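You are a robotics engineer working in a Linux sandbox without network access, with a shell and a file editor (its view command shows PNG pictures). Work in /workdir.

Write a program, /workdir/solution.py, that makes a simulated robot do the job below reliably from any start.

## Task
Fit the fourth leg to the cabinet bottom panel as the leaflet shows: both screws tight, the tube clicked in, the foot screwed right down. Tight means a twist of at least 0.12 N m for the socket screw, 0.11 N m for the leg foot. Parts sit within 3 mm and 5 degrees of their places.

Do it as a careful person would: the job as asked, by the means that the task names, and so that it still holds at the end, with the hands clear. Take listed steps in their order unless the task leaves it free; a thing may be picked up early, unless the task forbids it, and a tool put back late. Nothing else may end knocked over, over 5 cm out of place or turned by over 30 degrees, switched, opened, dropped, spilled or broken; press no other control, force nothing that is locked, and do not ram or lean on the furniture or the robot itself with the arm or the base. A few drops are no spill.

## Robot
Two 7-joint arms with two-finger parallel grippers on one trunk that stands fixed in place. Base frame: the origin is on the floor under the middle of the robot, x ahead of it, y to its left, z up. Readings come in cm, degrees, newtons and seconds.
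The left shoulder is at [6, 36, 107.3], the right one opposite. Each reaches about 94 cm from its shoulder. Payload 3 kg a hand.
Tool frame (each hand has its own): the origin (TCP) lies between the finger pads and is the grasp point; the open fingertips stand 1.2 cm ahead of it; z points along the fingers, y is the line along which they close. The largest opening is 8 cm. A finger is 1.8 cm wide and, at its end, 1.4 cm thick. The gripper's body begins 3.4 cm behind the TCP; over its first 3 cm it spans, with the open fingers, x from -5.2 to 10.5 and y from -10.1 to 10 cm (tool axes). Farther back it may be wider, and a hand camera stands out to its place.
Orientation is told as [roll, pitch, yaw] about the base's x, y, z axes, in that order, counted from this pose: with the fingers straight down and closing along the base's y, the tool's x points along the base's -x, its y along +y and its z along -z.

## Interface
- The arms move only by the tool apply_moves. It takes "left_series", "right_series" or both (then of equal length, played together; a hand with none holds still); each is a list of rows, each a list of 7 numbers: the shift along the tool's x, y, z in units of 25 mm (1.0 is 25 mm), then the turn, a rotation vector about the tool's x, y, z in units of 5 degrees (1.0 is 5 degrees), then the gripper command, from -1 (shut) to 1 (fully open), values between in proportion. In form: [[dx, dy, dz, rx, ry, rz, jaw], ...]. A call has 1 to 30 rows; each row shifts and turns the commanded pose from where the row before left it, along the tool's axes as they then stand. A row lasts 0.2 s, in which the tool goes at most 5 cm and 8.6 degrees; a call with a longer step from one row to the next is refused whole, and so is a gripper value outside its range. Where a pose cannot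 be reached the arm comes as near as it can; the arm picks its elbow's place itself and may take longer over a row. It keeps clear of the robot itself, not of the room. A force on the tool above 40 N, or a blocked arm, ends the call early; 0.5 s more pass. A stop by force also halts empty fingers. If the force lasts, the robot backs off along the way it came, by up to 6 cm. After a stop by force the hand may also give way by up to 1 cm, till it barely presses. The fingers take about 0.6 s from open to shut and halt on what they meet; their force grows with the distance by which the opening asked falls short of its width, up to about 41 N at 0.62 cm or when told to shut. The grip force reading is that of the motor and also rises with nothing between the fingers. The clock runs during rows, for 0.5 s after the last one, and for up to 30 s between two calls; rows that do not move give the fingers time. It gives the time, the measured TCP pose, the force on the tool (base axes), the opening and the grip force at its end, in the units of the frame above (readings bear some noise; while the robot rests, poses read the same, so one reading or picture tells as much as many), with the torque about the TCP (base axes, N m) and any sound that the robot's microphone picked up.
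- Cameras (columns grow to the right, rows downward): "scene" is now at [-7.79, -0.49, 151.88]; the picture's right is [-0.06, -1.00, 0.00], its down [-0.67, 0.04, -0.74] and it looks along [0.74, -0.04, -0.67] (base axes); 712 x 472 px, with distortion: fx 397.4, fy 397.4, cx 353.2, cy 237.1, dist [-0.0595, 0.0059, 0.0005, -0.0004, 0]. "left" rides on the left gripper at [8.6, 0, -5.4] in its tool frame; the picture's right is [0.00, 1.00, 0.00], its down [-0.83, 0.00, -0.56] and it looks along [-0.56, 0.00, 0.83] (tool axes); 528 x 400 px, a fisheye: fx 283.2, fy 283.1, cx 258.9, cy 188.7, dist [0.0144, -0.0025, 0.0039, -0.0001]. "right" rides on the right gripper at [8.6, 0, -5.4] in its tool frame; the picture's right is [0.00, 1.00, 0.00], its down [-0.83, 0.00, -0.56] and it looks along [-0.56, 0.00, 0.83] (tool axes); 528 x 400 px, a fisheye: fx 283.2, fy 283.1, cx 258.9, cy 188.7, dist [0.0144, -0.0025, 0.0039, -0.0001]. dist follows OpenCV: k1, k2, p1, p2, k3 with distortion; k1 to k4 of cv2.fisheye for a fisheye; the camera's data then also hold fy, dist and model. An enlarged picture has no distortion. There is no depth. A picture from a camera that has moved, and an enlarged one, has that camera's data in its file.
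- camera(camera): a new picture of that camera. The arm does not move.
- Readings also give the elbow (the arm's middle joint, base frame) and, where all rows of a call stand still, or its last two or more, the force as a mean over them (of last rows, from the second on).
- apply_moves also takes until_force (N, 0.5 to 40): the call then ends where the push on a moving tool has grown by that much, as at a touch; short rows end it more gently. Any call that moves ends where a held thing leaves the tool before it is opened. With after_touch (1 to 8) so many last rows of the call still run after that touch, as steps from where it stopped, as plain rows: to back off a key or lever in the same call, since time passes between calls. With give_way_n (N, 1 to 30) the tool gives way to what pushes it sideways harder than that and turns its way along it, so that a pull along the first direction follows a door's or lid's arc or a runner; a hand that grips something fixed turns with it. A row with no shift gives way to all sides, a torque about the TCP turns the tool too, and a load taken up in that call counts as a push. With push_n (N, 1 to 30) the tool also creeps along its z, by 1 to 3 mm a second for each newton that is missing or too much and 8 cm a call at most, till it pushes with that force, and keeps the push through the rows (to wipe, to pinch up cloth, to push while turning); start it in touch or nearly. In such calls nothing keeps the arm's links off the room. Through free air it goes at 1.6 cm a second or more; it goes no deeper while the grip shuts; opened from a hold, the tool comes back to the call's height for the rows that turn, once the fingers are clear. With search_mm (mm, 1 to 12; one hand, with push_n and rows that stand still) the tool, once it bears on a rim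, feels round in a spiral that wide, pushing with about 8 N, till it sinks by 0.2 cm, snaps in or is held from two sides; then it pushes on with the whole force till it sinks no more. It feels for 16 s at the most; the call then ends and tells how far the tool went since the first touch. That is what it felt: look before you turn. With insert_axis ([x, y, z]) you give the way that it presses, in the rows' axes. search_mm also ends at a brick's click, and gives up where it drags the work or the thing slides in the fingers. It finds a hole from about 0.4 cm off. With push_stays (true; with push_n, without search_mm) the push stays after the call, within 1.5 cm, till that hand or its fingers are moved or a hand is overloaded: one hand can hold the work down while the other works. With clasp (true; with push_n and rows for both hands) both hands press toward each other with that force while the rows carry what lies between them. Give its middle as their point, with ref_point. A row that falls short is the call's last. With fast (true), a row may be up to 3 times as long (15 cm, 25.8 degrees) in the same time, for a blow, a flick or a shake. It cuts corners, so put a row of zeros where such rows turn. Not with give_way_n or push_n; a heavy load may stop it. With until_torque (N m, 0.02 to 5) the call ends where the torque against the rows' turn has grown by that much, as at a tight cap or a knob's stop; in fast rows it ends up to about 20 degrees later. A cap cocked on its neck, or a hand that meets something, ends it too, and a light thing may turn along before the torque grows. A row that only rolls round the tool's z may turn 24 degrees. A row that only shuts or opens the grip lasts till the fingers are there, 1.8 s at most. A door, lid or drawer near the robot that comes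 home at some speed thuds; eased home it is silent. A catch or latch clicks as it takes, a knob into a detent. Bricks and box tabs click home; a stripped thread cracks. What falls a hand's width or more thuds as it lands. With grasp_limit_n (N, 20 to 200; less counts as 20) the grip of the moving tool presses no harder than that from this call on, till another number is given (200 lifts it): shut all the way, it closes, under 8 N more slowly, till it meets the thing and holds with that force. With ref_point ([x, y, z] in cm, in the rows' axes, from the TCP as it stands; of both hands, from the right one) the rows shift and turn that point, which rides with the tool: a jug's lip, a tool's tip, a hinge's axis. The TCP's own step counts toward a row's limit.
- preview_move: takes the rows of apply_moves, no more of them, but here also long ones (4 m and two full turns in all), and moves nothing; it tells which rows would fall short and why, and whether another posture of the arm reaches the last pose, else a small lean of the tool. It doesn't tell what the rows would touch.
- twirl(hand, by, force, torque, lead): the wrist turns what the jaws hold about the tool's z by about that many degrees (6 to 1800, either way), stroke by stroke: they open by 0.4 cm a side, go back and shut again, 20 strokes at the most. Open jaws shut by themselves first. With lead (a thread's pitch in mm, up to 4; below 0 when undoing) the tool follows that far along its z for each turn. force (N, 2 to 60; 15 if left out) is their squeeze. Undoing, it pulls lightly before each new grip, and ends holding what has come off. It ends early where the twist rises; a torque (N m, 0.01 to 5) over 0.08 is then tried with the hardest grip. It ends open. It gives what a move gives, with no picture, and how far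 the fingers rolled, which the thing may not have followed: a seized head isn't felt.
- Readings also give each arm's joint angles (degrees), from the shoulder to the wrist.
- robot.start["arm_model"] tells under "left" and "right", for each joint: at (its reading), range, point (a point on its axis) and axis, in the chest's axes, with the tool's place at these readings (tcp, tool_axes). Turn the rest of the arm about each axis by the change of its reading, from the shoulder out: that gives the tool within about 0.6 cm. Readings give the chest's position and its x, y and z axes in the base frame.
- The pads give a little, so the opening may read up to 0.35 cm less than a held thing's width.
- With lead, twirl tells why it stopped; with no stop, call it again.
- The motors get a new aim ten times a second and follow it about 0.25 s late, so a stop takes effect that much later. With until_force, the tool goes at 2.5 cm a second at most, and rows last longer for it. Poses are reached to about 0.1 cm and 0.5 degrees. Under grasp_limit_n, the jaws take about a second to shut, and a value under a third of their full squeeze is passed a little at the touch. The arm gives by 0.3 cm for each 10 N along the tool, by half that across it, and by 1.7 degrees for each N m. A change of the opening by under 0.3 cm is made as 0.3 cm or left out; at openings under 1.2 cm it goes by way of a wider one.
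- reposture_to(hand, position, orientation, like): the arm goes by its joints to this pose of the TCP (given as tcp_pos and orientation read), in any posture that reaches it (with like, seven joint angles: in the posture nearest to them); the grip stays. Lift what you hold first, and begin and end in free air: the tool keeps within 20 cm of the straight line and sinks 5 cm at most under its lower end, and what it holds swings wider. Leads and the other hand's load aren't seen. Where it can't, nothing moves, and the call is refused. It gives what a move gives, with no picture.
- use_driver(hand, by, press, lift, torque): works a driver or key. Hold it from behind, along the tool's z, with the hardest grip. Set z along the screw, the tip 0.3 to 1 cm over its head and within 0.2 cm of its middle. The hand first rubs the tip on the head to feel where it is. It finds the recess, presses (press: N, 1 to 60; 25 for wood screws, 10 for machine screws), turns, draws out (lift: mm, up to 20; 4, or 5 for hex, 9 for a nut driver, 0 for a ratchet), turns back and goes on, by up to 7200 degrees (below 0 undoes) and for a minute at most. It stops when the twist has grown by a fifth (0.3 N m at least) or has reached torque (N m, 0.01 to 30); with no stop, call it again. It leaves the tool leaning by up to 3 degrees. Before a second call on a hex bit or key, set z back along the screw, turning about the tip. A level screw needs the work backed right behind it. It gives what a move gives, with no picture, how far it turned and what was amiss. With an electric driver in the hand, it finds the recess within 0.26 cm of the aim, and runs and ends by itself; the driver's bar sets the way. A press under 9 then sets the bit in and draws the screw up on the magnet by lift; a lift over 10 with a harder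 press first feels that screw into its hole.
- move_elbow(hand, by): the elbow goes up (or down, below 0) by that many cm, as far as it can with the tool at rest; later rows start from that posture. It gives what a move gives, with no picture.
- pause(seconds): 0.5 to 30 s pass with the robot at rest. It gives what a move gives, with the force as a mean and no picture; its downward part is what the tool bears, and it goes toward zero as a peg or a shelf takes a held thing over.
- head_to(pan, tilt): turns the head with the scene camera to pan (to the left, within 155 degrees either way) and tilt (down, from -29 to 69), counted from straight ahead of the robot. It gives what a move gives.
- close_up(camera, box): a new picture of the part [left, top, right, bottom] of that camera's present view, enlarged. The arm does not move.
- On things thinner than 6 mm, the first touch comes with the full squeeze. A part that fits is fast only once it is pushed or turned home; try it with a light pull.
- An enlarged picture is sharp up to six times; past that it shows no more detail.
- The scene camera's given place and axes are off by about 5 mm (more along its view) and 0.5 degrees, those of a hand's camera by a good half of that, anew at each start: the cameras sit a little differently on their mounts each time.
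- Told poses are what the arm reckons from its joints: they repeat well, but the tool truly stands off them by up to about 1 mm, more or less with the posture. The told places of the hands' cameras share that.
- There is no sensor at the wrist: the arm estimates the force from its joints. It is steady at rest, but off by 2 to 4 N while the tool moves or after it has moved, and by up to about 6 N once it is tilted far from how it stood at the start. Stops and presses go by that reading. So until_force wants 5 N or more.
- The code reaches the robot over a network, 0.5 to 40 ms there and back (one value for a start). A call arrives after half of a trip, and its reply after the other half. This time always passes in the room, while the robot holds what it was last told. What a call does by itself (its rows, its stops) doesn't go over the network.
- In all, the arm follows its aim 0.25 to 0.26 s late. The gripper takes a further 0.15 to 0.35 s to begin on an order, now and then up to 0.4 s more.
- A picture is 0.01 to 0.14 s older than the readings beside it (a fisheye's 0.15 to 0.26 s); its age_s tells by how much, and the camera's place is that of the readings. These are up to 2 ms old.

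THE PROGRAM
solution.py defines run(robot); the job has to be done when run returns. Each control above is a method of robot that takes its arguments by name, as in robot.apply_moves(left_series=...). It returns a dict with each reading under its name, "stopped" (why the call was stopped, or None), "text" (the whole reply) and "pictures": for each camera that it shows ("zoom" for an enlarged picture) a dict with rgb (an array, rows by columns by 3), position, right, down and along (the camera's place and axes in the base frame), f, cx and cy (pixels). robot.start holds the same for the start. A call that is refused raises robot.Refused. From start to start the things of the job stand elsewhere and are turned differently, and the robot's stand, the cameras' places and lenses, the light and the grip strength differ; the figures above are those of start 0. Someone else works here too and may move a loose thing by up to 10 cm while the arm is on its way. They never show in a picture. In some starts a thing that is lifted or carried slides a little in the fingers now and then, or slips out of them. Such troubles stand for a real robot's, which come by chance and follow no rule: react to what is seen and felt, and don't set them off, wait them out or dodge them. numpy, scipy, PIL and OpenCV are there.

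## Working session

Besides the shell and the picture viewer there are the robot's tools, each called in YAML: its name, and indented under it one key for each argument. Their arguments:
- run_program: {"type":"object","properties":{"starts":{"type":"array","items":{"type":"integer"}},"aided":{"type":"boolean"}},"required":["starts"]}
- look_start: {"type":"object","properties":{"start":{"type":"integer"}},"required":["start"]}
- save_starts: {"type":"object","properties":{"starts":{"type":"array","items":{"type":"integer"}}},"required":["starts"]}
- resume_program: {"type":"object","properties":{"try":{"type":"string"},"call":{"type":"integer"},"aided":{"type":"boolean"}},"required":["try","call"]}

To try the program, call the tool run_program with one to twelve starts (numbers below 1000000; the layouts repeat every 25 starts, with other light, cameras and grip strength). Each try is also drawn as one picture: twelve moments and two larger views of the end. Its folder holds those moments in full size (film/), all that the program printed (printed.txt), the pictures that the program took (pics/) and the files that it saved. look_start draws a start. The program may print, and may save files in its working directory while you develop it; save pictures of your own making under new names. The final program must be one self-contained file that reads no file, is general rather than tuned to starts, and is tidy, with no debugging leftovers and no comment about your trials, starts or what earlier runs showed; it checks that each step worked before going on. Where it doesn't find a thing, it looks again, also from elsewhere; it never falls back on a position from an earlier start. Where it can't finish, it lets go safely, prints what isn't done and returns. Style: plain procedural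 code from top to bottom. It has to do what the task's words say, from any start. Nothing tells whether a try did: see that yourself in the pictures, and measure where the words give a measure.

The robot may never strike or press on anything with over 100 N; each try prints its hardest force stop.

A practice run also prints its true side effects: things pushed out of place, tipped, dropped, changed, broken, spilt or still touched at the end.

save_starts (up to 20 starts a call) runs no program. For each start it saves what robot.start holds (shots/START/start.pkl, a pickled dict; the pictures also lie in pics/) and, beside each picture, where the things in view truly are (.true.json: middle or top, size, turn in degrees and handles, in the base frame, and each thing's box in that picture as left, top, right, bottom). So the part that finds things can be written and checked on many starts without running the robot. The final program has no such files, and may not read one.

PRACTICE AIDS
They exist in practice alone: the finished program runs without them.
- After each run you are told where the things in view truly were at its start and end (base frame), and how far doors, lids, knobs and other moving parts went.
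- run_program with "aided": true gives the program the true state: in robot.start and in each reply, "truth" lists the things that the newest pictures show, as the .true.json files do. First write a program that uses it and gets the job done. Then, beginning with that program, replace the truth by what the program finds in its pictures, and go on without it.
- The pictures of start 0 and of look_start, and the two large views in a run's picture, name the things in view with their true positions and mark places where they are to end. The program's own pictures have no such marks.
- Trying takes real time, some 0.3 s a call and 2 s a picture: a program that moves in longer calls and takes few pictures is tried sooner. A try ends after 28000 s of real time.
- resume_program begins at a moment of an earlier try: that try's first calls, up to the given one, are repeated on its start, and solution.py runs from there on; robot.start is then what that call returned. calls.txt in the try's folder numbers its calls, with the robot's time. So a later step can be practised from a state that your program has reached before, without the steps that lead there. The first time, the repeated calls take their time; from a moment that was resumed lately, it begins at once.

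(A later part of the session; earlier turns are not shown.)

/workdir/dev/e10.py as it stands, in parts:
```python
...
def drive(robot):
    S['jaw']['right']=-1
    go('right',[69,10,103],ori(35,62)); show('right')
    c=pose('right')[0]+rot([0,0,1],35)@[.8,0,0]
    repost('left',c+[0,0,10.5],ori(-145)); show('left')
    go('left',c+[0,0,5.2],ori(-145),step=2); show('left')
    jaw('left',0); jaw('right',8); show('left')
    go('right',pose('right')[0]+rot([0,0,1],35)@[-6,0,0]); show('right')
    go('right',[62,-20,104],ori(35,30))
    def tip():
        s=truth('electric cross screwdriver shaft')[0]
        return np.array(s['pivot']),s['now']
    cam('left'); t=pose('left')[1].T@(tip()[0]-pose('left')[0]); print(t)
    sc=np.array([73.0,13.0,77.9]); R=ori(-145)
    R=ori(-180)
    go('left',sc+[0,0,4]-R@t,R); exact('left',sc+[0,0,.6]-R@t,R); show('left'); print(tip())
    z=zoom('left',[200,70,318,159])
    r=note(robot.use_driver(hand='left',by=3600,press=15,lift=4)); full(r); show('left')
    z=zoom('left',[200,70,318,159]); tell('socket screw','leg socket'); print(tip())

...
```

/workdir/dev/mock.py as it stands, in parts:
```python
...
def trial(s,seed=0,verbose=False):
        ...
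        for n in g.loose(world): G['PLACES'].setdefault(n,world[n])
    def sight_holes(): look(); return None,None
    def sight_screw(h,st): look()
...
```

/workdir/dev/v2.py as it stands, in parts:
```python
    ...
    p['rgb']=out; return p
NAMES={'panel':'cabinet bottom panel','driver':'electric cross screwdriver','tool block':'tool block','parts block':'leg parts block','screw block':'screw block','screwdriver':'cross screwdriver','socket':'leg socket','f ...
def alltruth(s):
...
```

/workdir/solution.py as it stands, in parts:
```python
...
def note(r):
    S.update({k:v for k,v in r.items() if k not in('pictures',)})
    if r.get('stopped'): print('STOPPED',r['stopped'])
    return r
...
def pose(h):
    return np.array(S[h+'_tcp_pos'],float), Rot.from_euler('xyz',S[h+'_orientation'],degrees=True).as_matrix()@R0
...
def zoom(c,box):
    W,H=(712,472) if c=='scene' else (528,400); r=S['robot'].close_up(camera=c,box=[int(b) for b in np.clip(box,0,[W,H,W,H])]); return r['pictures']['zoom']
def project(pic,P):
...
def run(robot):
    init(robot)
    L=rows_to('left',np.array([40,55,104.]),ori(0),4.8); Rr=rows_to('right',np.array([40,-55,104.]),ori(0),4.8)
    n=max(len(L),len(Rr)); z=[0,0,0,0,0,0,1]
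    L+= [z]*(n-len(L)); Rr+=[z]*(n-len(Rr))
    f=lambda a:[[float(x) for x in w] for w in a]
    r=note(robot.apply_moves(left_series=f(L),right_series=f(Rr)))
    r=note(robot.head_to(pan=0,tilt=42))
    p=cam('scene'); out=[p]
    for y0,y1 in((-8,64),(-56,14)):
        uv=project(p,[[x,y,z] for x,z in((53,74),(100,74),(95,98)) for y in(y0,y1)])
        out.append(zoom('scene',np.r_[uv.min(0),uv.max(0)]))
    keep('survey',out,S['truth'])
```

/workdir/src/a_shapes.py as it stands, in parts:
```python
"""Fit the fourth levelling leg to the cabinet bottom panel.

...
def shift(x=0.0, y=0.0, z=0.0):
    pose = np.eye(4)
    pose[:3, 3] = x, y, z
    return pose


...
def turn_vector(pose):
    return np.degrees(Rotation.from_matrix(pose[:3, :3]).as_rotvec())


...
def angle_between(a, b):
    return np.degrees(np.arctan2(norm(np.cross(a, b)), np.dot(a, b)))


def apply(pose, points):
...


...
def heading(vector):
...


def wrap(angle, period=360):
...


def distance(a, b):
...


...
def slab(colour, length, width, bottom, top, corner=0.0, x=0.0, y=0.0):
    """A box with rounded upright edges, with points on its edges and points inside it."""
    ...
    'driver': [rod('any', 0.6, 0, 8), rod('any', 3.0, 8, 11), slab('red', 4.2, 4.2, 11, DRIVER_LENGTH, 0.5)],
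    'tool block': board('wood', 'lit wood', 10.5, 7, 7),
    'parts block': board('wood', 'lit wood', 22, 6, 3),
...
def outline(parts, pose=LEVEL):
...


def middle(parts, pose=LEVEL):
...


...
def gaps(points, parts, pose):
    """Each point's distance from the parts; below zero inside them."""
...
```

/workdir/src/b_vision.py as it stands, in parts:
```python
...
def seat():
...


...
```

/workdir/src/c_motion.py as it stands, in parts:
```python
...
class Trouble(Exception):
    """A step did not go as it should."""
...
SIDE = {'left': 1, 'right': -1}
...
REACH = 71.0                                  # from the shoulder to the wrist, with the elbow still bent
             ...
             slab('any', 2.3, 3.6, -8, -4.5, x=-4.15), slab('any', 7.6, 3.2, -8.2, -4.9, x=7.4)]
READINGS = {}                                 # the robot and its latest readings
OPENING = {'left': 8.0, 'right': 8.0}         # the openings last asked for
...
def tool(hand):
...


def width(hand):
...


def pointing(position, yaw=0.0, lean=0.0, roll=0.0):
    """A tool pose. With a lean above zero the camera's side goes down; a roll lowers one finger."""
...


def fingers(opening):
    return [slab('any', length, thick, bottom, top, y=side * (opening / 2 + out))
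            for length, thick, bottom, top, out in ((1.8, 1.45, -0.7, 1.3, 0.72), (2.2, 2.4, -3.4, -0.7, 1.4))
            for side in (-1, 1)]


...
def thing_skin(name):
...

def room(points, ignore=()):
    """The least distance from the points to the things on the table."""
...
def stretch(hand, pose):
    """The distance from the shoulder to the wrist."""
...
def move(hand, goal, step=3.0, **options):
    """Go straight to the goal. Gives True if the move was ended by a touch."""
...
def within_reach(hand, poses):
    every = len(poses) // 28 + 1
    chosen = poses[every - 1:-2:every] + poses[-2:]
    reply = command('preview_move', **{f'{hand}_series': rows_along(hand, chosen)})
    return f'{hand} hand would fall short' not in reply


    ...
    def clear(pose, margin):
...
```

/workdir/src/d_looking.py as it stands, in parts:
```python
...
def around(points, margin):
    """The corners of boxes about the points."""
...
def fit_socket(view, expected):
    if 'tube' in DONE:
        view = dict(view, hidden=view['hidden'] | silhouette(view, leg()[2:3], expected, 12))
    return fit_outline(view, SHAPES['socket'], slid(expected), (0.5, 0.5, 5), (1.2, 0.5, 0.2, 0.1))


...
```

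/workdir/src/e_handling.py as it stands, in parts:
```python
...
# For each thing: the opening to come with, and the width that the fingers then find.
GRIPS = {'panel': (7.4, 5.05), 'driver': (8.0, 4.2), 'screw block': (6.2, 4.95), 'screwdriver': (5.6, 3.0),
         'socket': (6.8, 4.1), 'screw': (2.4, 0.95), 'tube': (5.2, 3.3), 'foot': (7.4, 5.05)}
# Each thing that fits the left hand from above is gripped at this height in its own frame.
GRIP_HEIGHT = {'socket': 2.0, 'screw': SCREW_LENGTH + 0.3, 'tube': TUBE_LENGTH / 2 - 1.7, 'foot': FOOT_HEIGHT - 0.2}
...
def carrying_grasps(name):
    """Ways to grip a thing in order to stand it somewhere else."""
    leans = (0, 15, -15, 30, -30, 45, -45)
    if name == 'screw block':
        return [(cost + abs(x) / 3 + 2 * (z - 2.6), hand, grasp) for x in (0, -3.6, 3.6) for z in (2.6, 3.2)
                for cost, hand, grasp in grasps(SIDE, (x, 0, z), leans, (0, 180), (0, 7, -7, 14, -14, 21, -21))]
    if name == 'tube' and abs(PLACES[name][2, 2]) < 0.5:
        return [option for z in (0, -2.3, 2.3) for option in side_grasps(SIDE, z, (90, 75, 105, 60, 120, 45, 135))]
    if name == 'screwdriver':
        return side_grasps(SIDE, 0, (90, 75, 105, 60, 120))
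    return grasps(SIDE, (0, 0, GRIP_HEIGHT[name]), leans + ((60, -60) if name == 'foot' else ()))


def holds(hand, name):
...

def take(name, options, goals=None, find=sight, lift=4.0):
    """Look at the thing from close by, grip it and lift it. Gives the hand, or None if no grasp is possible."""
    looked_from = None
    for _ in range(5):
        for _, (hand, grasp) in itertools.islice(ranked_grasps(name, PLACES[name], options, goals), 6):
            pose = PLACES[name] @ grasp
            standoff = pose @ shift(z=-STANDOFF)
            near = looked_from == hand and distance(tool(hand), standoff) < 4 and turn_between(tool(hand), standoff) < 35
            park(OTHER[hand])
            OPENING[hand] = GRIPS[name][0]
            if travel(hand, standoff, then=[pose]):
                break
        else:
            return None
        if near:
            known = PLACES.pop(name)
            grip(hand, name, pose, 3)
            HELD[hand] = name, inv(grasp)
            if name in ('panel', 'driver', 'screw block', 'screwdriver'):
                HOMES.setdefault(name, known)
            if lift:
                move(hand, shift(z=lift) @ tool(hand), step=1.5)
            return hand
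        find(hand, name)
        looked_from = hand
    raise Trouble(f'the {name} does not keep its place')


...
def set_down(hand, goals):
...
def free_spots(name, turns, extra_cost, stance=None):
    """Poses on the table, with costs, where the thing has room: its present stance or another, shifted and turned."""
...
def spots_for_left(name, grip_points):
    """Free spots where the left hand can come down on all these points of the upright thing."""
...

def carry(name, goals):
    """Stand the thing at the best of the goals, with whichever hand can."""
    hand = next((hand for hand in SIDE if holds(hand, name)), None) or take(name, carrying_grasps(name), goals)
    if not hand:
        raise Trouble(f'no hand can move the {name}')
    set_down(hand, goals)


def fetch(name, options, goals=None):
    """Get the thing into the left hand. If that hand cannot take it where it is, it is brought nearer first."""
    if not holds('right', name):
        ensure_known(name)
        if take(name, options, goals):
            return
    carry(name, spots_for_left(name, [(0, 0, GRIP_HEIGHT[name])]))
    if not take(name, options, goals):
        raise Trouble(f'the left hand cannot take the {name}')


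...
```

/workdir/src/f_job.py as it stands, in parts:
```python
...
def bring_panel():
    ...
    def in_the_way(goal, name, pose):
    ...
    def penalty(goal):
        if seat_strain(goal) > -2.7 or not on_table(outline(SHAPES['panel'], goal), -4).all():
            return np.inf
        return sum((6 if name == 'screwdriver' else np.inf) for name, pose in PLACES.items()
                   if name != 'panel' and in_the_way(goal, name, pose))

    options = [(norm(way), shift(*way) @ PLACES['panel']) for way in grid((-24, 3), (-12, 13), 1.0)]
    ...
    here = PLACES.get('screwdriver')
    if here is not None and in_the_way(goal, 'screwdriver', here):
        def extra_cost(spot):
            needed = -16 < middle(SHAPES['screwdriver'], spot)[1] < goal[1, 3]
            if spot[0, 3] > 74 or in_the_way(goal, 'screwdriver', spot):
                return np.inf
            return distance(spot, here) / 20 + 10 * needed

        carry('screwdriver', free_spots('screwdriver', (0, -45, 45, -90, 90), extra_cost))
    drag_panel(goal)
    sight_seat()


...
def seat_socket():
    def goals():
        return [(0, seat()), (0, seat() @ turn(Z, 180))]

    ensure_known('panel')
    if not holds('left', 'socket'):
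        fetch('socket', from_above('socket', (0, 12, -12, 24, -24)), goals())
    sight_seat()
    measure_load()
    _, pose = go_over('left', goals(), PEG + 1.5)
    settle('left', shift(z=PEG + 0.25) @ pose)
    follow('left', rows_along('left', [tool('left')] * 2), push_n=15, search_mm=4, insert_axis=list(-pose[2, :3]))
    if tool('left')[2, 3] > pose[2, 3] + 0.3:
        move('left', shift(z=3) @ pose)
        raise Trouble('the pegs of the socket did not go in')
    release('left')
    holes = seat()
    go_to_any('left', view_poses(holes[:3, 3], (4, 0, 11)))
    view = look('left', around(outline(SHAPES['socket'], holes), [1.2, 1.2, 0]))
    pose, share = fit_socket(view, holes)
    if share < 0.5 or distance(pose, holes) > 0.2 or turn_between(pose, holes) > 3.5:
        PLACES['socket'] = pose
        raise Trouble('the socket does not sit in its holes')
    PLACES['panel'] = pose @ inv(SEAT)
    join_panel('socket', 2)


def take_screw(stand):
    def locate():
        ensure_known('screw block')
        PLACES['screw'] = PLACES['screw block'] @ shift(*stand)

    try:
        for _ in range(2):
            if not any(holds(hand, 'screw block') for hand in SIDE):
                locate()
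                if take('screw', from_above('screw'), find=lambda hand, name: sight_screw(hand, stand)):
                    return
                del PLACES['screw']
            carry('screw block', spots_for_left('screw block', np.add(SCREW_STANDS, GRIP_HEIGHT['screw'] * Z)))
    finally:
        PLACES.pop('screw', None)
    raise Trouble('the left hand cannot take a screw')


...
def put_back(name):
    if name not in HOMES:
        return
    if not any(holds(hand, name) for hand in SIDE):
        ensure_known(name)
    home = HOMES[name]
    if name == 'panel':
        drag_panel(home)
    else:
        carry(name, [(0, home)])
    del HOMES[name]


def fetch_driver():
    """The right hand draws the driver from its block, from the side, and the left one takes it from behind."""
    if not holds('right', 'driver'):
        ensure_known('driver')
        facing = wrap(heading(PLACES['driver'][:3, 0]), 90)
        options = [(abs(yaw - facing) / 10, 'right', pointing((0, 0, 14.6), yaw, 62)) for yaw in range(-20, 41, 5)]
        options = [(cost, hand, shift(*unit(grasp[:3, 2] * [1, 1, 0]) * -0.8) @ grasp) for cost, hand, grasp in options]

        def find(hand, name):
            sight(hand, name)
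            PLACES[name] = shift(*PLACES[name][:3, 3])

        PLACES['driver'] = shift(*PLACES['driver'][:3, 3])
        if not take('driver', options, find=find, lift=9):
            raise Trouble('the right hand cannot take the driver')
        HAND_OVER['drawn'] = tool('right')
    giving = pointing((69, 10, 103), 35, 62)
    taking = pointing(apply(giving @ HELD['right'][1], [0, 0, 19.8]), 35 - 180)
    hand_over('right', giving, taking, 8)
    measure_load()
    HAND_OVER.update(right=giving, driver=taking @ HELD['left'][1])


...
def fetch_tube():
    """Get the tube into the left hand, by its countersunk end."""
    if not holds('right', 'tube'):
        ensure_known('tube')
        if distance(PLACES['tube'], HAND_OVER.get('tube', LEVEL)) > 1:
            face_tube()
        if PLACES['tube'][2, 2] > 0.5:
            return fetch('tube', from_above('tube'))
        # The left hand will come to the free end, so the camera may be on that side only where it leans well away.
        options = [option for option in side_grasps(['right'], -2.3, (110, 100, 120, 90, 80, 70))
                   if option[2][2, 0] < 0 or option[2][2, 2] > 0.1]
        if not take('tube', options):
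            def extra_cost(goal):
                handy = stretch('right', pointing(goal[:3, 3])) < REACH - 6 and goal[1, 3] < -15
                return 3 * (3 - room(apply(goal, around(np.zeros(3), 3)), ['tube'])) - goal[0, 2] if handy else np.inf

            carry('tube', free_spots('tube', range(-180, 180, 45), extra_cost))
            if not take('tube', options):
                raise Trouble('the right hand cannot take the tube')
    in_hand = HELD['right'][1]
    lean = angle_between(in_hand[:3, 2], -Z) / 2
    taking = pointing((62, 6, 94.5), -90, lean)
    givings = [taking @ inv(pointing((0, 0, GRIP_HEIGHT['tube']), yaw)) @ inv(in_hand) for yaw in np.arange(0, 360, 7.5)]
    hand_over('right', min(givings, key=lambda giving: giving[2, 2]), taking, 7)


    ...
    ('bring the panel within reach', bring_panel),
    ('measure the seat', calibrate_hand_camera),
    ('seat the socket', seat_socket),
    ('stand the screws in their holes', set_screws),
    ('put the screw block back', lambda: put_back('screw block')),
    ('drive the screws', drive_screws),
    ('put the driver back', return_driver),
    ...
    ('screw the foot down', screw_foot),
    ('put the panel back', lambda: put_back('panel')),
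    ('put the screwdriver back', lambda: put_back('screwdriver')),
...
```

```bash
cd /workdir; python3 - <<'E'
s=open('src/c_motion.py').read()
s=s.replace("""    return [slab('any', length, thick, bottom, top, y=side * (opening / 2 + out))
            for length, thick, bottom, top, out in ((1.8, 1.45, -0.7, 1.3, 0.72), (2.2, 2.4, -3.4, -0.7, 1.4))
            for side in (-1, 1)]""","""    return [slab('any', length, thick, bottom, top, y=side * (opening + thick) / 2) for side in (-1, 1)
            for length, thick, bottom, top in ((1.8, 1.45, -0.7, 1.3), (2.0, 2.0, -2, -0.7), (2.2, 2.6, -3.4, -2))]""")
open('src/c_motion.py','w').write(s)
s=open('src/e_handling.py').read()
s=s.replace("'screwdriver': (5.6, 3.0),\n         'socket'","'parts block': (7.4, 5.95),\n         'screwdriver': (5.6, 3.0), 'socket'")
s=s.replace("    if name == 'screw block':\n        return [(cost","    if name.endswith('block'):\n        return [(cost")
s=s.replace("if name in ('panel', 'driver', 'screw block', 'screwdriver'):","if name not in GRIP_HEIGHT:")
a=s.index("def carry("); b=s.index("def fetch(")
s=s[:a]+'''def lift(name, goals):
    """Pick the thing up, with whichever hand can take it to one of the goals. Gives that hand, or None."""
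    return next((hand for hand in SIDE if holds(hand, name)), None) or take(name, carrying_grasps(name), goals)


def clear_away(name):
    """Stand a thing on the right, where it has room all round."""
    def extra_cost(goal):
        if stretch('right', pointing(goal[:3, 3])) > REACH - 5 or middle(SHAPES[name], goal)[1] > -20:
            return np.inf
        near = room(apply(goal, around(middle(SHAPES[name]), np.ptp(outline(SHAPES[name]), axis=0) / 2 + 2)), [name])
        return 3 * (3 - near) + (-goal[0, 2] if name == 'tube' else distance(goal, PLACES[name]) / 20)

    goals = free_spots(name, range(-180, 180, 45) if name == 'tube' else (0, -45, 45), extra_cost)
    hand = lift(name, goals)
    if hand:
        set_down(hand, goals)
    return bool(hand)


def carry(name, spots):
    """Stand the thing at the best of the goals that spots() gives. What hems it in is cleared away first."""
    goals = spots()
    hand = lift(name, goals)
    for other in ('foot', 'tube', 'parts block'):
        if not hand and other != name and other in PLACES and 'socket' in DONE:
            hemmed = gaps(apply(PLACES[name], thing_skin(name)), SHAPES[other], PLACES[other]).min() < 4
            if (hemmed or other == 'parts block') and clear_away(other):
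                goals = spots()
                hand = lift(name, goals)
    if not hand:
        raise Trouble(f'no hand can move the {name}')
    set_down(hand, goals)


'''+s[b:]
s=s.replace("carry(name, spots_for_left(","carry(name, lambda: spots_for_left(").replace("find=sight, lift=4.0","find=sight, rise=4.0").replace("            if lift:\n                move(hand, shift(z=lift)","            if rise:\n                move(hand, shift(z=rise)")
open('src/e_handling.py','w').write(s)
s=open('src/f_job.py').read()
s=s.replace("lift=0)","rise=0)").replace("find=find, lift=9","find=find, rise=9").replace("carry('screwdriver', free","carry('screwdriver', lambda: free").replace("carry('screw block', spots","carry('screw block', lambda: spots").replace("carry(name, [(0, home)])","carry(name, lambda: [(0, home)])")
a=s.index("        if not take('tube', options):\n            def extra"); b=s.index("    in_hand = HELD['right'][1]\n    lean")
s=s[:a]+'''        if not (take('tube', options) or clear_away('tube') and take('tube', options)):
            raise Trouble('the right hand cannot take the tube')
'''+s[b:]
s=s.replace("""        return sum((6 if name == 'screwdriver' else np.inf) for name, pose in PLACES.items()
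                   if name != 'panel' and in_the_way(goal, name, pose))
""","""        crowding = max(12 - outline(SHAPES['panel'], goal)[:, 1].min(), 0) * (distance(goal, PLACES['panel']) > 4)
        return crowding + sum((6 if name == 'screwdriver' else np.inf) for name, pose in PLACES.items()
                              if name != 'panel' and in_the_way(goal, name, pose))
""")
s=s.replace("""    ('put the screw block back', lambda: put_back('screw block')),
""","""    ('put the screw block back', lambda: put_back('screw block')),
""").replace("""    ('put the panel back',""","""    ('put the parts block back', lambda: put_back('parts block')),
    ('put the panel back',""")
open('src/f_job.py','w').write(s)
E
cd dev; export OMP_NUM_THREADS=1 OPENBLAS_NUM_THREADS=1; timeout 580 python3 mock.py "range(24)" "[1]" | cut -c1-260 | sed 's/Not done.*//; s/L:screw\/0 //g; s/screw block/blk/g; s/R:driver.62 //'
```

```text
ok  0/1 sim444 pics35 cpu9 L:panel/0 L:socket/12 R:blk/0 R:blk/0 R:tube/15r-15 R:foot/32r13 L:foot/0 L:panel/0
ok  1/1 sim434 pics35 cpu21 L:socket/0 R:blk/30 R:blk/30 R:tube/17r7 R:tube/20 R:foot/0 L:foot/0
BAD 2/1 sim471 pics36 cpu33 L:screwdriver/30 L:panel/0 R:socket/0 L:socket/12r-6 R:tube/10 R:foot/0 L:foot/0 Trouble: the left hand cannot take the screwdriver to its place 
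ok  3/1 sim401 pics33 cpu8 L:socket/0 R:blk/15 R:blk/15 R:tube/20 L:foot/0
ok  4/1 sim431 pics35 cpu19 L:socket/0 R:blk/0 R:blk/0 R:tube/15 R:tube/20 R:foot/0 L:foot/0
ok  5/1 sim422 pics34 cpu10 L:socket/0 R:blk/0 R:blk/0 R:tube/21r7 R:foot/0 L:foot/0
ok  6/1 sim389 pics33 cpu9 L:socket/0 L:blk/15 L:blk/15 R:tube/21r7 L:foot/0
ok  7/1 sim418 pics35 cpu18 L:socket/0 L:blk/17r7 L:blk/14r14 R:tube/15 R:tube/20 R:foot/60 L:foot/0
ok  8/1 sim446 pics35 cpu18 L:socket/0 R:blk/7r-7 R:blk/7r-7 R:tube/15 R:tube/20 R:foot/0 L:foot/0
ok  9/1 sim496 pics37 cpu40 L:screwdriver/0 L:panel/0 L:socket/12 R:blk/7r-7 R:blk/7r-7 R:tube/15 R:tube/20 L:foot/0 L:panel/0 L:screwdriver/0
ok  10/1 sim405 pics34 cpu10 L:socket/0 L:blk/15 L:blk/15 R:tube/20 R:foot/15 L:foot/0
ok  11/1 sim424 pics34 cpu17 L:socket/0 R:blk/14r-14 R:blk/14r-14 R:tube/15r15 R:foot/15 L:foot/0
ok  12/1 sim434 pics35 cpu18 L:socket/0 R:blk/7r-7 R:blk/7r-7 R:tube/0 R:tube/20 R:foot/0 L:foot/0
ok  13/1 sim415 pics34 cpu11 L:panel/0 L:socket/0 R:blk/7r-7 R:blk/7r-7 R:tube/20 L:foot/0 L:panel/0
ok  14/1 sim444 pics35 cpu14 L:panel/0 L:socket/0 R:blk/14r-14 R:blk/14r-14 R:tube/7r-7 R:foot/0 L:foot/0 L:panel/0
ok  15/1 sim531 pics40 cpu27 L:screwdriver/15 L:panel/0 L:socket/0 R:blk/14r-14 R:blk/15 R:tube/30 L:tube/0 R:parts block/0 R:foot/30 L:foot/0 R:parts block/0 L:panel/0 L:screwdriver/15
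ok  16/1 sim504 pics37 cpu18 R:screwdriver/0 L:panel/0 L:socket/0 R:blk/7r-7 R:blk/7r-7 R:tube/0 R:foot/0 L:foot/0 L:panel/0 R:screwdriver/0
ok  17/1 sim424 pics34 cpu9 L:socket/12 R:blk/0 R:blk/0 R:tube/12r8 R:foot/60 L:foot/0
ok  18/1 sim430 pics34 cpu9 L:socket/0 R:blk/0 R:blk/0 R:tube/10 R:foot/0 L:foot/0
ok  19/1 sim504 pics38 cpu44 L:screwdriver/0 L:panel/0 L:socket/0 R:blk/7r-7 R:blk/15 R:tube/8r8 R:tube/20 R:foot/0 L:foot/0 L:panel/0 L:screwdriver/0
ok  20/1 sim399 pics34 cpu16 L:socket/0 L:blk/15 L:blk/15 R:tube/0 R:tube/20 L:foot/60
ok  21/1 sim402 pics34 cpu20 L:socket/0 L:blk/7r7 L:blk/7r7 R:tube/0 R:tube/20 L:foot/60
ok  22/1 sim416 pics34 cpu14 L:socket/0 R:blk/31r7 R:blk/31r7 R:tube/20 R:foot/0 L:foot/0
ok  23/1 sim419 pics34 cpu9 L:socket/12 R:blk/0 R:blk/0 R:tube/10 R:foot/0 L:foot/0
```

```bash
cd /workdir; cat > dev/z_debug.py <<'E'


# ======== development harness
import pickle, traceback, base64, time
np.set_printoptions(precision=2, suppress=True, linewidth=220)
_N = {'calls': 0, 'truth': [], 'replies': []}
_KEYS = 'PLACES HELD HOMES DONE EDGES FAULTS MOUNTS LENSES OPENING HAND_OVER'.split()
_NAMES = {'panel': 'cabinet bottom panel', 'driver': 'electric cross screwdriver', 'tool block': 'tool block', 'parts block': 'leg parts block',
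          'screw block': 'screw block', 'screwdriver': 'cross screwdriver', 'socket': 'leg socket', 'foot': 'leg foot', 'tube': 'leg tube', 'screw': 'socket screw'}
def _log(*a):
    with open('log.txt', 'a') as f: f.write(' '.join(map(str, a)) + '\n')
def _state():
    s = {k: globals()[k] for k in _KEYS}
    s['LENSES'] = {c: {k: (v.shape if k == 'rgb' else v) for k, v in l.items()} for c, l in LENSES.items()}
    s['panel'] = len(SHAPES['panel']); s['READINGS'] = {k: v for k, v in READINGS.items() if k.startswith(('left_', 'right_', 'time'))}
    return pickle.dumps(s)
def _restore(b):
    s = pickle.loads(b)
    for k in _KEYS:
        o = globals()[k]; o.clear(); o.extend(s[k]) if isinstance(o, list) else o.update(s[k])
    for l in LENSES.values(): l['rgb'] = np.zeros(l['rgb'], np.uint8)
    SHAPES['panel'] = (SHAPES['panel'][:14] + leg(*SEAT[:3, 3]))[:s['panel']]; READINGS.update(s['READINGS'])
def _err(name, pose):
    ts = [t for t in _N['truth'] if t['name'] == _NAMES.get(name)]
    if not ts: return ''
    c = apply(pose, [0, 0, .85]) if name == 'socket' else middle(SHAPES[name], pose)
    t = min(ts, key=lambda t: norm(c - t['centre']))
    return f"{name} err {c - t['centre']} tilt {angle_between(pose[:3, 2], Z):.1f}/{t.get('tilt')} yaw {wrap(heading(pose[:3, 0]) - t.get('yaw', 0), 180):.1f}"
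_command = command
def command(name, **k):
    r = _command(name, **k); _N['calls'] += 1
    if 'truth' in r and r.get('pictures'): _N['truth'] = r['truth']
    _N['replies'].append((_N['calls'], name, k, {a: ({c: {x: y for x, y in p.items() if x != 'rgb'} for c, p in b.items()} if a == 'pictures' else b) for a, b in r.items() if a != 'text'}, _state() if name == 'close_up' else None))
    fr = '>'.join(f.name for f in traceback.extract_stack()[:-1] if f.name in globals() and f.name not in ('run', 'attempt', 'follow', '_run') and f.name[0] != '_')
    h = k.get('hand') or ('left' if 'left_series' in k else 'right' if 'right_series' in k else None)
    if name != 'pause' and (name != 'preview_move' or len(r) > 4 and any('short' in x for x in r)):
        s = f"{_N['calls']} t{READINGS['time_s']:.0f} {fr} {name if name != 'apply_moves' else ''}"
        if h and name != 'preview_move': s += f" {h[0].upper()} {np.array(READINGS[h + '_tcp_pos'])} {np.round(READINGS[h + '_orientation']).astype(int)} F{np.round(READINGS[h + '_force']).astype(int)} w{width(h)} j7 {READINGS[h + '_joint angles'][6]:.0f}"
        s += ''.join(f" |{x}: {str(r[x])[:110]}" for x in r if (x in ('heard', 'turned', 'fingers rolled') or 'reach' in x or 'short' in x or 'went' in x or x == 'stopped') and r[x])
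        _log(s)
    return r
def _watch(fn, after):
    f = globals()[fn]
    def _w(*a, **k):
        r = f(*a, **k); after(r, *a, **k); return r
    globals()[fn] = _w
_watch('notice', lambda r, *a: [_log('  # seen', _err(n, PLACES[n])) for n in r[0]])
_watch('sight_screw', lambda r, *a: _log('  # screw', _err('screw', PLACES['screw'])))
_watch('fit_outline', lambda r, *a: _log('  # outline share %.2f' % r[1]))
_watch('sight_holes', lambda r: _log('  # seat', seat()[:3, 3], '%.2f' % heading(seat()[:3, 0])))
_watch('sight_seat', lambda r, *a: _log('  # seat', seat()[:3, 3], '%.2f' % heading(seat()[:3, 0]), _err('socket', seat()) if 'socket' in DONE else ''))
_watch('measure_load', lambda r: _log('  # load', HELD['left'][1][:3, 3], HELD['left'][1][:3, 2], _err(HELD['left'][0], tool('left') @ HELD['left'][1])))
_watch('calibrate_hand_camera', lambda r: _log('  # fault', FAULTS['left'][:3, 3], turn_vector(FAULTS['left']), seat()[:3, 3]))
STEPS[2] = STEPS[2][0], calibrate_hand_camera
_print = print
def print(*a): _print(f"[{_N['calls']}]", *a); _log('  #!', *a)
_attempt = attempt
def attempt(step):
    names = [n for n, s in STEPS if s is step]
    if names:
        _log('#STEP', names[0], 'call', _N['calls']); open(f"state_{_N['calls']}_{_ALL.index(names[0])}.pkl", 'wb').write(_state())
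    return _attempt(step)
_ALL = [n for n, _ in STEPS]
_run = run
def run(robot):
    global start
    if _RESUME:
        _N['calls'] = _RESUME[0]
        def start(robot): _restore(base64.b64decode(_RESUME[2])); READINGS['robot'] = robot
    STEPS[:] = STEPS[_RESUME[1] if _RESUME else 0:_LAST]
    try: _run(robot)
    except Exception: print(traceback.format_exc()[-900:])
    pickle.dump(_N['replies'], open('replies.pkl', 'wb'))
E
cat > dev/build.py <<'E'
"""build.py [last step count] [state pickle]  -> solution.py with harness;  build.py final -> clean"""
import sys,glob,base64,re,os
src=''.join(open(f).read() for f in sorted(glob.glob('/workdir/src/[a-f]_*.py')))
a=sys.argv[1:]
if a!=['final']:
    res=None
    if len(a)>1: c,i=map(int,re.findall(r'\d+',os.path.basename(a[1]))); res=(c,i,base64.b64encode(open(a[1],'rb').read()).decode())
    src+=open('/workdir/dev/z_debug.py').read()+f"_LAST = {a[0] if a else 99}\n_RESUME = {res!r}\n"
compile(src,'s','exec'); open('/workdir/solution.py','w').write(src)
E
python3 dev/build.py 5
```

```text
(no output)
```

run_program:
  starts: [106,104,102,110]
  aided: true

```text
start 106: the program ran to its end; ended at 150 s after 160 calls; force stops 1, the hardest at 40 N; side effects: lg screw0 is still touched; picture: runs/023_start106/film.png
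truly, at the start (base frame, cm): cabinet bottom panel middle [82.7, 27.8, 80.1], turned -93.0 degrees; leg socket middle [67.7, -5.8, 77.8], turned -86.0 degrees; socket screw middle [78.1, 0.7, 77.2], turned 78.0 degrees; socket screw middle [77.1, -4.2, 77.2], turned 78.0 degrees; leg tube middle [81.3, -19.5, 75.7], turned -110.0 degrees; leg foot middle [60.0, -18.1, 76.0], turned -94.0 degrees; leg parts block middle [68.1, -11.8, 75.5], turned -86.0 degrees; electric cross screwdriver middle [89.4, -9.0, 89.9], turned -90.0 degrees; way bar (green end pushed in: it drives in; red: o middle [88.9, -9.0, 84.8], slid to 0.5 (shut -0.5, open 0.5); screw block middle [77.6, -1.8, 75.5], turned -102.0 degrees; electric cross screwdriver shaft middle [89.5, -9.0, 79.5], turned to 0.0 degrees (shut 0.0, open 360.0); tool block middle [89.5, -9.0, 77.5], turned -90.0 degrees; cross screwdriver middle [60.8, 42.8, 75.5], turned -101.0 degrees
truly, at the end (base frame, cm): cabinet bottom panel middle [82.9, 27.8, 80.1], turned -92.0 degrees; leg socket middle [73.5, 16.2, 76.7], turned -92.0 degrees; socket screw middle [39.8, 55.1, 102.8], turned 73.0 degrees; leg tube middle [81.3, -19.5, 75.7], turned -110.0 degrees; leg foot middle [60.0, -18.1, 76.0], turned -94.0 degrees; cross screwdriver middle [60.8, 42.8, 75.5], turned -101.0 degrees
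truly, parts that move: way bar (green end pushed in: it drives in; red: o slides from -5 (shut) to 5 (open) mm: 5 at the start, 5 to 5 on the way, 5 at the end; electric cross screwdriver shaft turns from 0 (shut) to 360 (open) degrees: 0 at the start, 0 to 0 on the way, 0 at the end
[134] Trouble: the screw does not show in the fingers as it should
[142] Trouble: the screw does not show in the fingers as it should
[150] Trouble: the screw does not show in the fingers as it should
[158] Trouble: the screw does not show in the fingers as it should
[158] Not done: stand the screws in their holes

start 104: the program ran to its end; ended at 84 s after 71 calls; force stops 0; side effects: lg socket is still touched; picture: runs/023_start104/film.png
truly, at the start (base frame, cm): cabinet bottom panel middle [84.6, 28.5, 80.1], turned -83.0 degrees; leg socket middle [68.3, -10.3, 77.8], turned -89.0 degrees; socket screw middle [77.4, -0.2, 77.2], turned 87.0 degrees; socket screw middle [77.2, -5.2, 77.2], turned 87.0 degrees; leg tube middle [85.7, -25.7, 75.7], turned -127.0 degrees; leg foot middle [59.5, -24.4, 76.0], turned -19.0 degrees; cross screwdriver middle [62.1, 17.7, 75.5], turned -84.0 degrees; leg parts block middle [68.5, -16.3, 75.5], turned -89.0 degrees; screw block middle [77.3, -2.7, 75.5], turned -93.0 degrees; electric cross screwdriver middle [89.4, -14.0, 89.9], turned -90.0 degrees; way bar (green end pushed in: it drives in; red: o middle [88.9, -14.0, 84.8], slid to 0.5 (shut -0.5, open 0.5); electric cross screwdriver shaft middle [89.5, -14.0, 79.5], turned to 0.0 degrees (shut 0.0, open 360.0)
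truly, at the end (base frame, cm): cabinet bottom panel middle [84.6, 28.5, 80.1], turned -83.0 degrees; leg socket middle [39.8, 54.8, 102.8], turned -89.0 degrees; socket screw middle [77.4, -0.2, 77.2], turned 87.0 degrees; socket screw middle [77.2, -5.2, 77.2], turned 87.0 degrees; leg tube middle [85.7, -25.7, 75.7], turned -127.0 degrees; leg foot middle [59.5, -24.4, 76.0], turned -19.0 degrees
truly, parts that move: way bar (green end pushed in: it drives in; red: o slides from -5 (shut) to 5 (open) mm: 5 at the start, 5 to 5 on the way, 5 at the end; electric cross screwdriver shaft turns from 0 (shut) to 360 (open) degrees: 0 at the start, 0 to 0 on the way, 0 at the end
[48] Trouble: the holes for the socket are not where they were
[55] Trouble: the holes for the socket are not where they were
[62] Trouble: the holes for the socket are not where they were
[69] Trouble: the holes for the socket are not where they were
[69] Not done: seat the socket; stand the screws in their holes

start 102: the program ran to its end; ended at 178 s after 137 calls; force stops 0; side effects: lg driver was pushed out of place; picture: runs/023_start102/film.png
truly, at the start (base frame, cm): cabinet bottom panel middle [84.5, 25.3, 80.1], turned 92.0 degrees; leg socket middle [70.3, -23.0, 77.8], turned -91.0 degrees; socket screw middle [70.2, -6.0, 77.2], turned 75.0 degrees; socket screw middle [68.9, -10.9, 77.2], turned 75.0 degrees; leg tube middle [79.8, -19.9, 75.7], turned -36.0 degrees; leg foot middle [61.9, -32.6, 76.0], turned -15.0 degrees; leg parts block middle [70.2, -29.0, 75.5], turned -91.0 degrees; screw block middle [69.5, -8.5, 75.5], turned -105.0 degrees; electric cross screwdriver middle [89.4, -24.0, 89.9], turned -90.0 degrees; way bar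 (green end pushed in: it drives in; red: o middle [88.9, -24.0, 84.8], slid to 0.5 (shut -0.5, open 0.5); electric cross screwdriver shaft middle [89.5, -24.0, 79.5], turned to 0.0 degrees (shut 0.0, open 360.0); tool block middle [89.5, -24.0, 77.5], turned -90.0 degrees; cross screwdriver middle [63.5, 11.4, 75.5], turned -99.0 degrees
truly, at the end (base frame, cm): cabinet bottom panel middle [72.4, 30.9, 80.1], turned 91.0 degrees; leg socket middle [81.1, 43.2, 76.7], turned -89.0 degrees; socket screw middle [70.2, -6.0, 77.2], turned 75.0 degrees; socket screw middle [68.9, -10.9, 77.2], turned 75.0 degrees; leg tube middle [79.8, -19.9, 75.7], turned -36.0 degrees; leg foot middle [61.5, -32.5, 76.0], turned -9.0 degrees
truly, parts that move: way bar (green end pushed in: it drives in; red: o slides from -5 (shut) to 5 (open) mm: 5 at the start, 5 to 5 on the way, 5 at the end; electric cross screwdriver shaft turns from 0 (shut) to 360 (open) degrees: 0 at the start, 0 to 0 on the way, 0 at the end
[15] Trouble: the screwdriver is not where it was
[103] Trouble: the socket does not sit in its holes
[107] Trouble: the socket is not where it was
[124] Trouble: the right hand did not get hold of the socket
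[135] Trouble: the socket is not where it was
[135] Not done: seat the socket; stand the screws in their holes

start 110: the program ran to its end; ended at 104 s after 93 calls; force stops 0; side effects: none; picture: runs/023_start110/film.png
truly, at the start (base frame, cm): cabinet bottom panel middle [84.1, 32.5, 80.1], turned -88.0 degrees; leg socket middle [67.9, -5.1, 77.8], turned -95.0 degrees; leg tube middle [81.2, -27.5, 75.7], turned -17.0 degrees; leg foot middle [72.3, -15.9, 75.8], turned -34.0 degrees; leg parts block middle [67.4, -11.1, 75.5], turned -95.0 degrees; cross screwdriver middle [60.6, 26.7, 75.5], turned -87.0 degrees; electric cross screwdriver middle [89.4, -9.0, 89.9], turned -90.0 degrees; way bar (green end pushed in: it drives in; red: o middle [88.9, -9.0, 84.8], slid to 0.5 (shut -0.5, open 0.5); screw block middle [77.8, -1.8, 75.5], turned -98.0 degrees; tool block middle [89.5, -9.0, 77.5], turned -90.0 degrees
truly, at the end (base frame, cm): cabinet bottom panel middle [83.5, 32.1, 80.1], turned -89.0 degrees; leg socket middle [74.5, 20.0, 76.7], turned -88.0 degrees; socket screw middle [78.2, 0.7, 77.2], turned 82.0 degrees; socket screw middle [77.5, -4.3, 77.2], turned 82.0 degrees; leg tube middle [81.2, -27.5, 75.7], turned -17.0 degrees; leg foot middle [72.3, -15.9, 75.8], turned -34.0 degrees; cross screwdriver middle [60.6, 26.7, 75.5], turned -87.0 degrees
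truly, parts that move: way bar (green end pushed in: it drives in; red: o slides from -5 (shut) to 5 (open) mm: 5 at the start, 5 to 5 on the way, 5 at the end; electric cross screwdriver shaft turns from 0 (shut) to 360 (open) degrees: 0 at the start, 0 to 0 on the way, 0 at the end
[61] Trouble: the socket does not sit in its holes
[65] Trouble: the socket is not where it was
[86] Trouble: the socket is not to be found
[93] , line 883, in _minimize_neldermead
    fxe = func(xe)
    fx = function(np.copy(x), *(wrapper_args + args))
  File "solution.py", line 309, in misfit
    return stiffness * values @ values - agreement(view, evidence, parts, posed(values * steps))[0] / area
                                         ~~~~~~~~~^^^^^^^^^^^^^^^^^^^^^^^^^^^^^^^^^^^^^^^^^^^^^^
  File "solution.py", line 289, in agreement
    mask = cv2.compare(labels, number, cv2.CMP_EQ)
cv2.error: OpenCV(4.12.0) /io/opencv/modules/core/src/arithm.cpp:1519: error: (-209:Sizes of input arguments do not match) The operation is neither 'array op array' (where arrays have the same size and the same type), nor 'array op scalar', nor 'scalar op array' in function 'compare'
```

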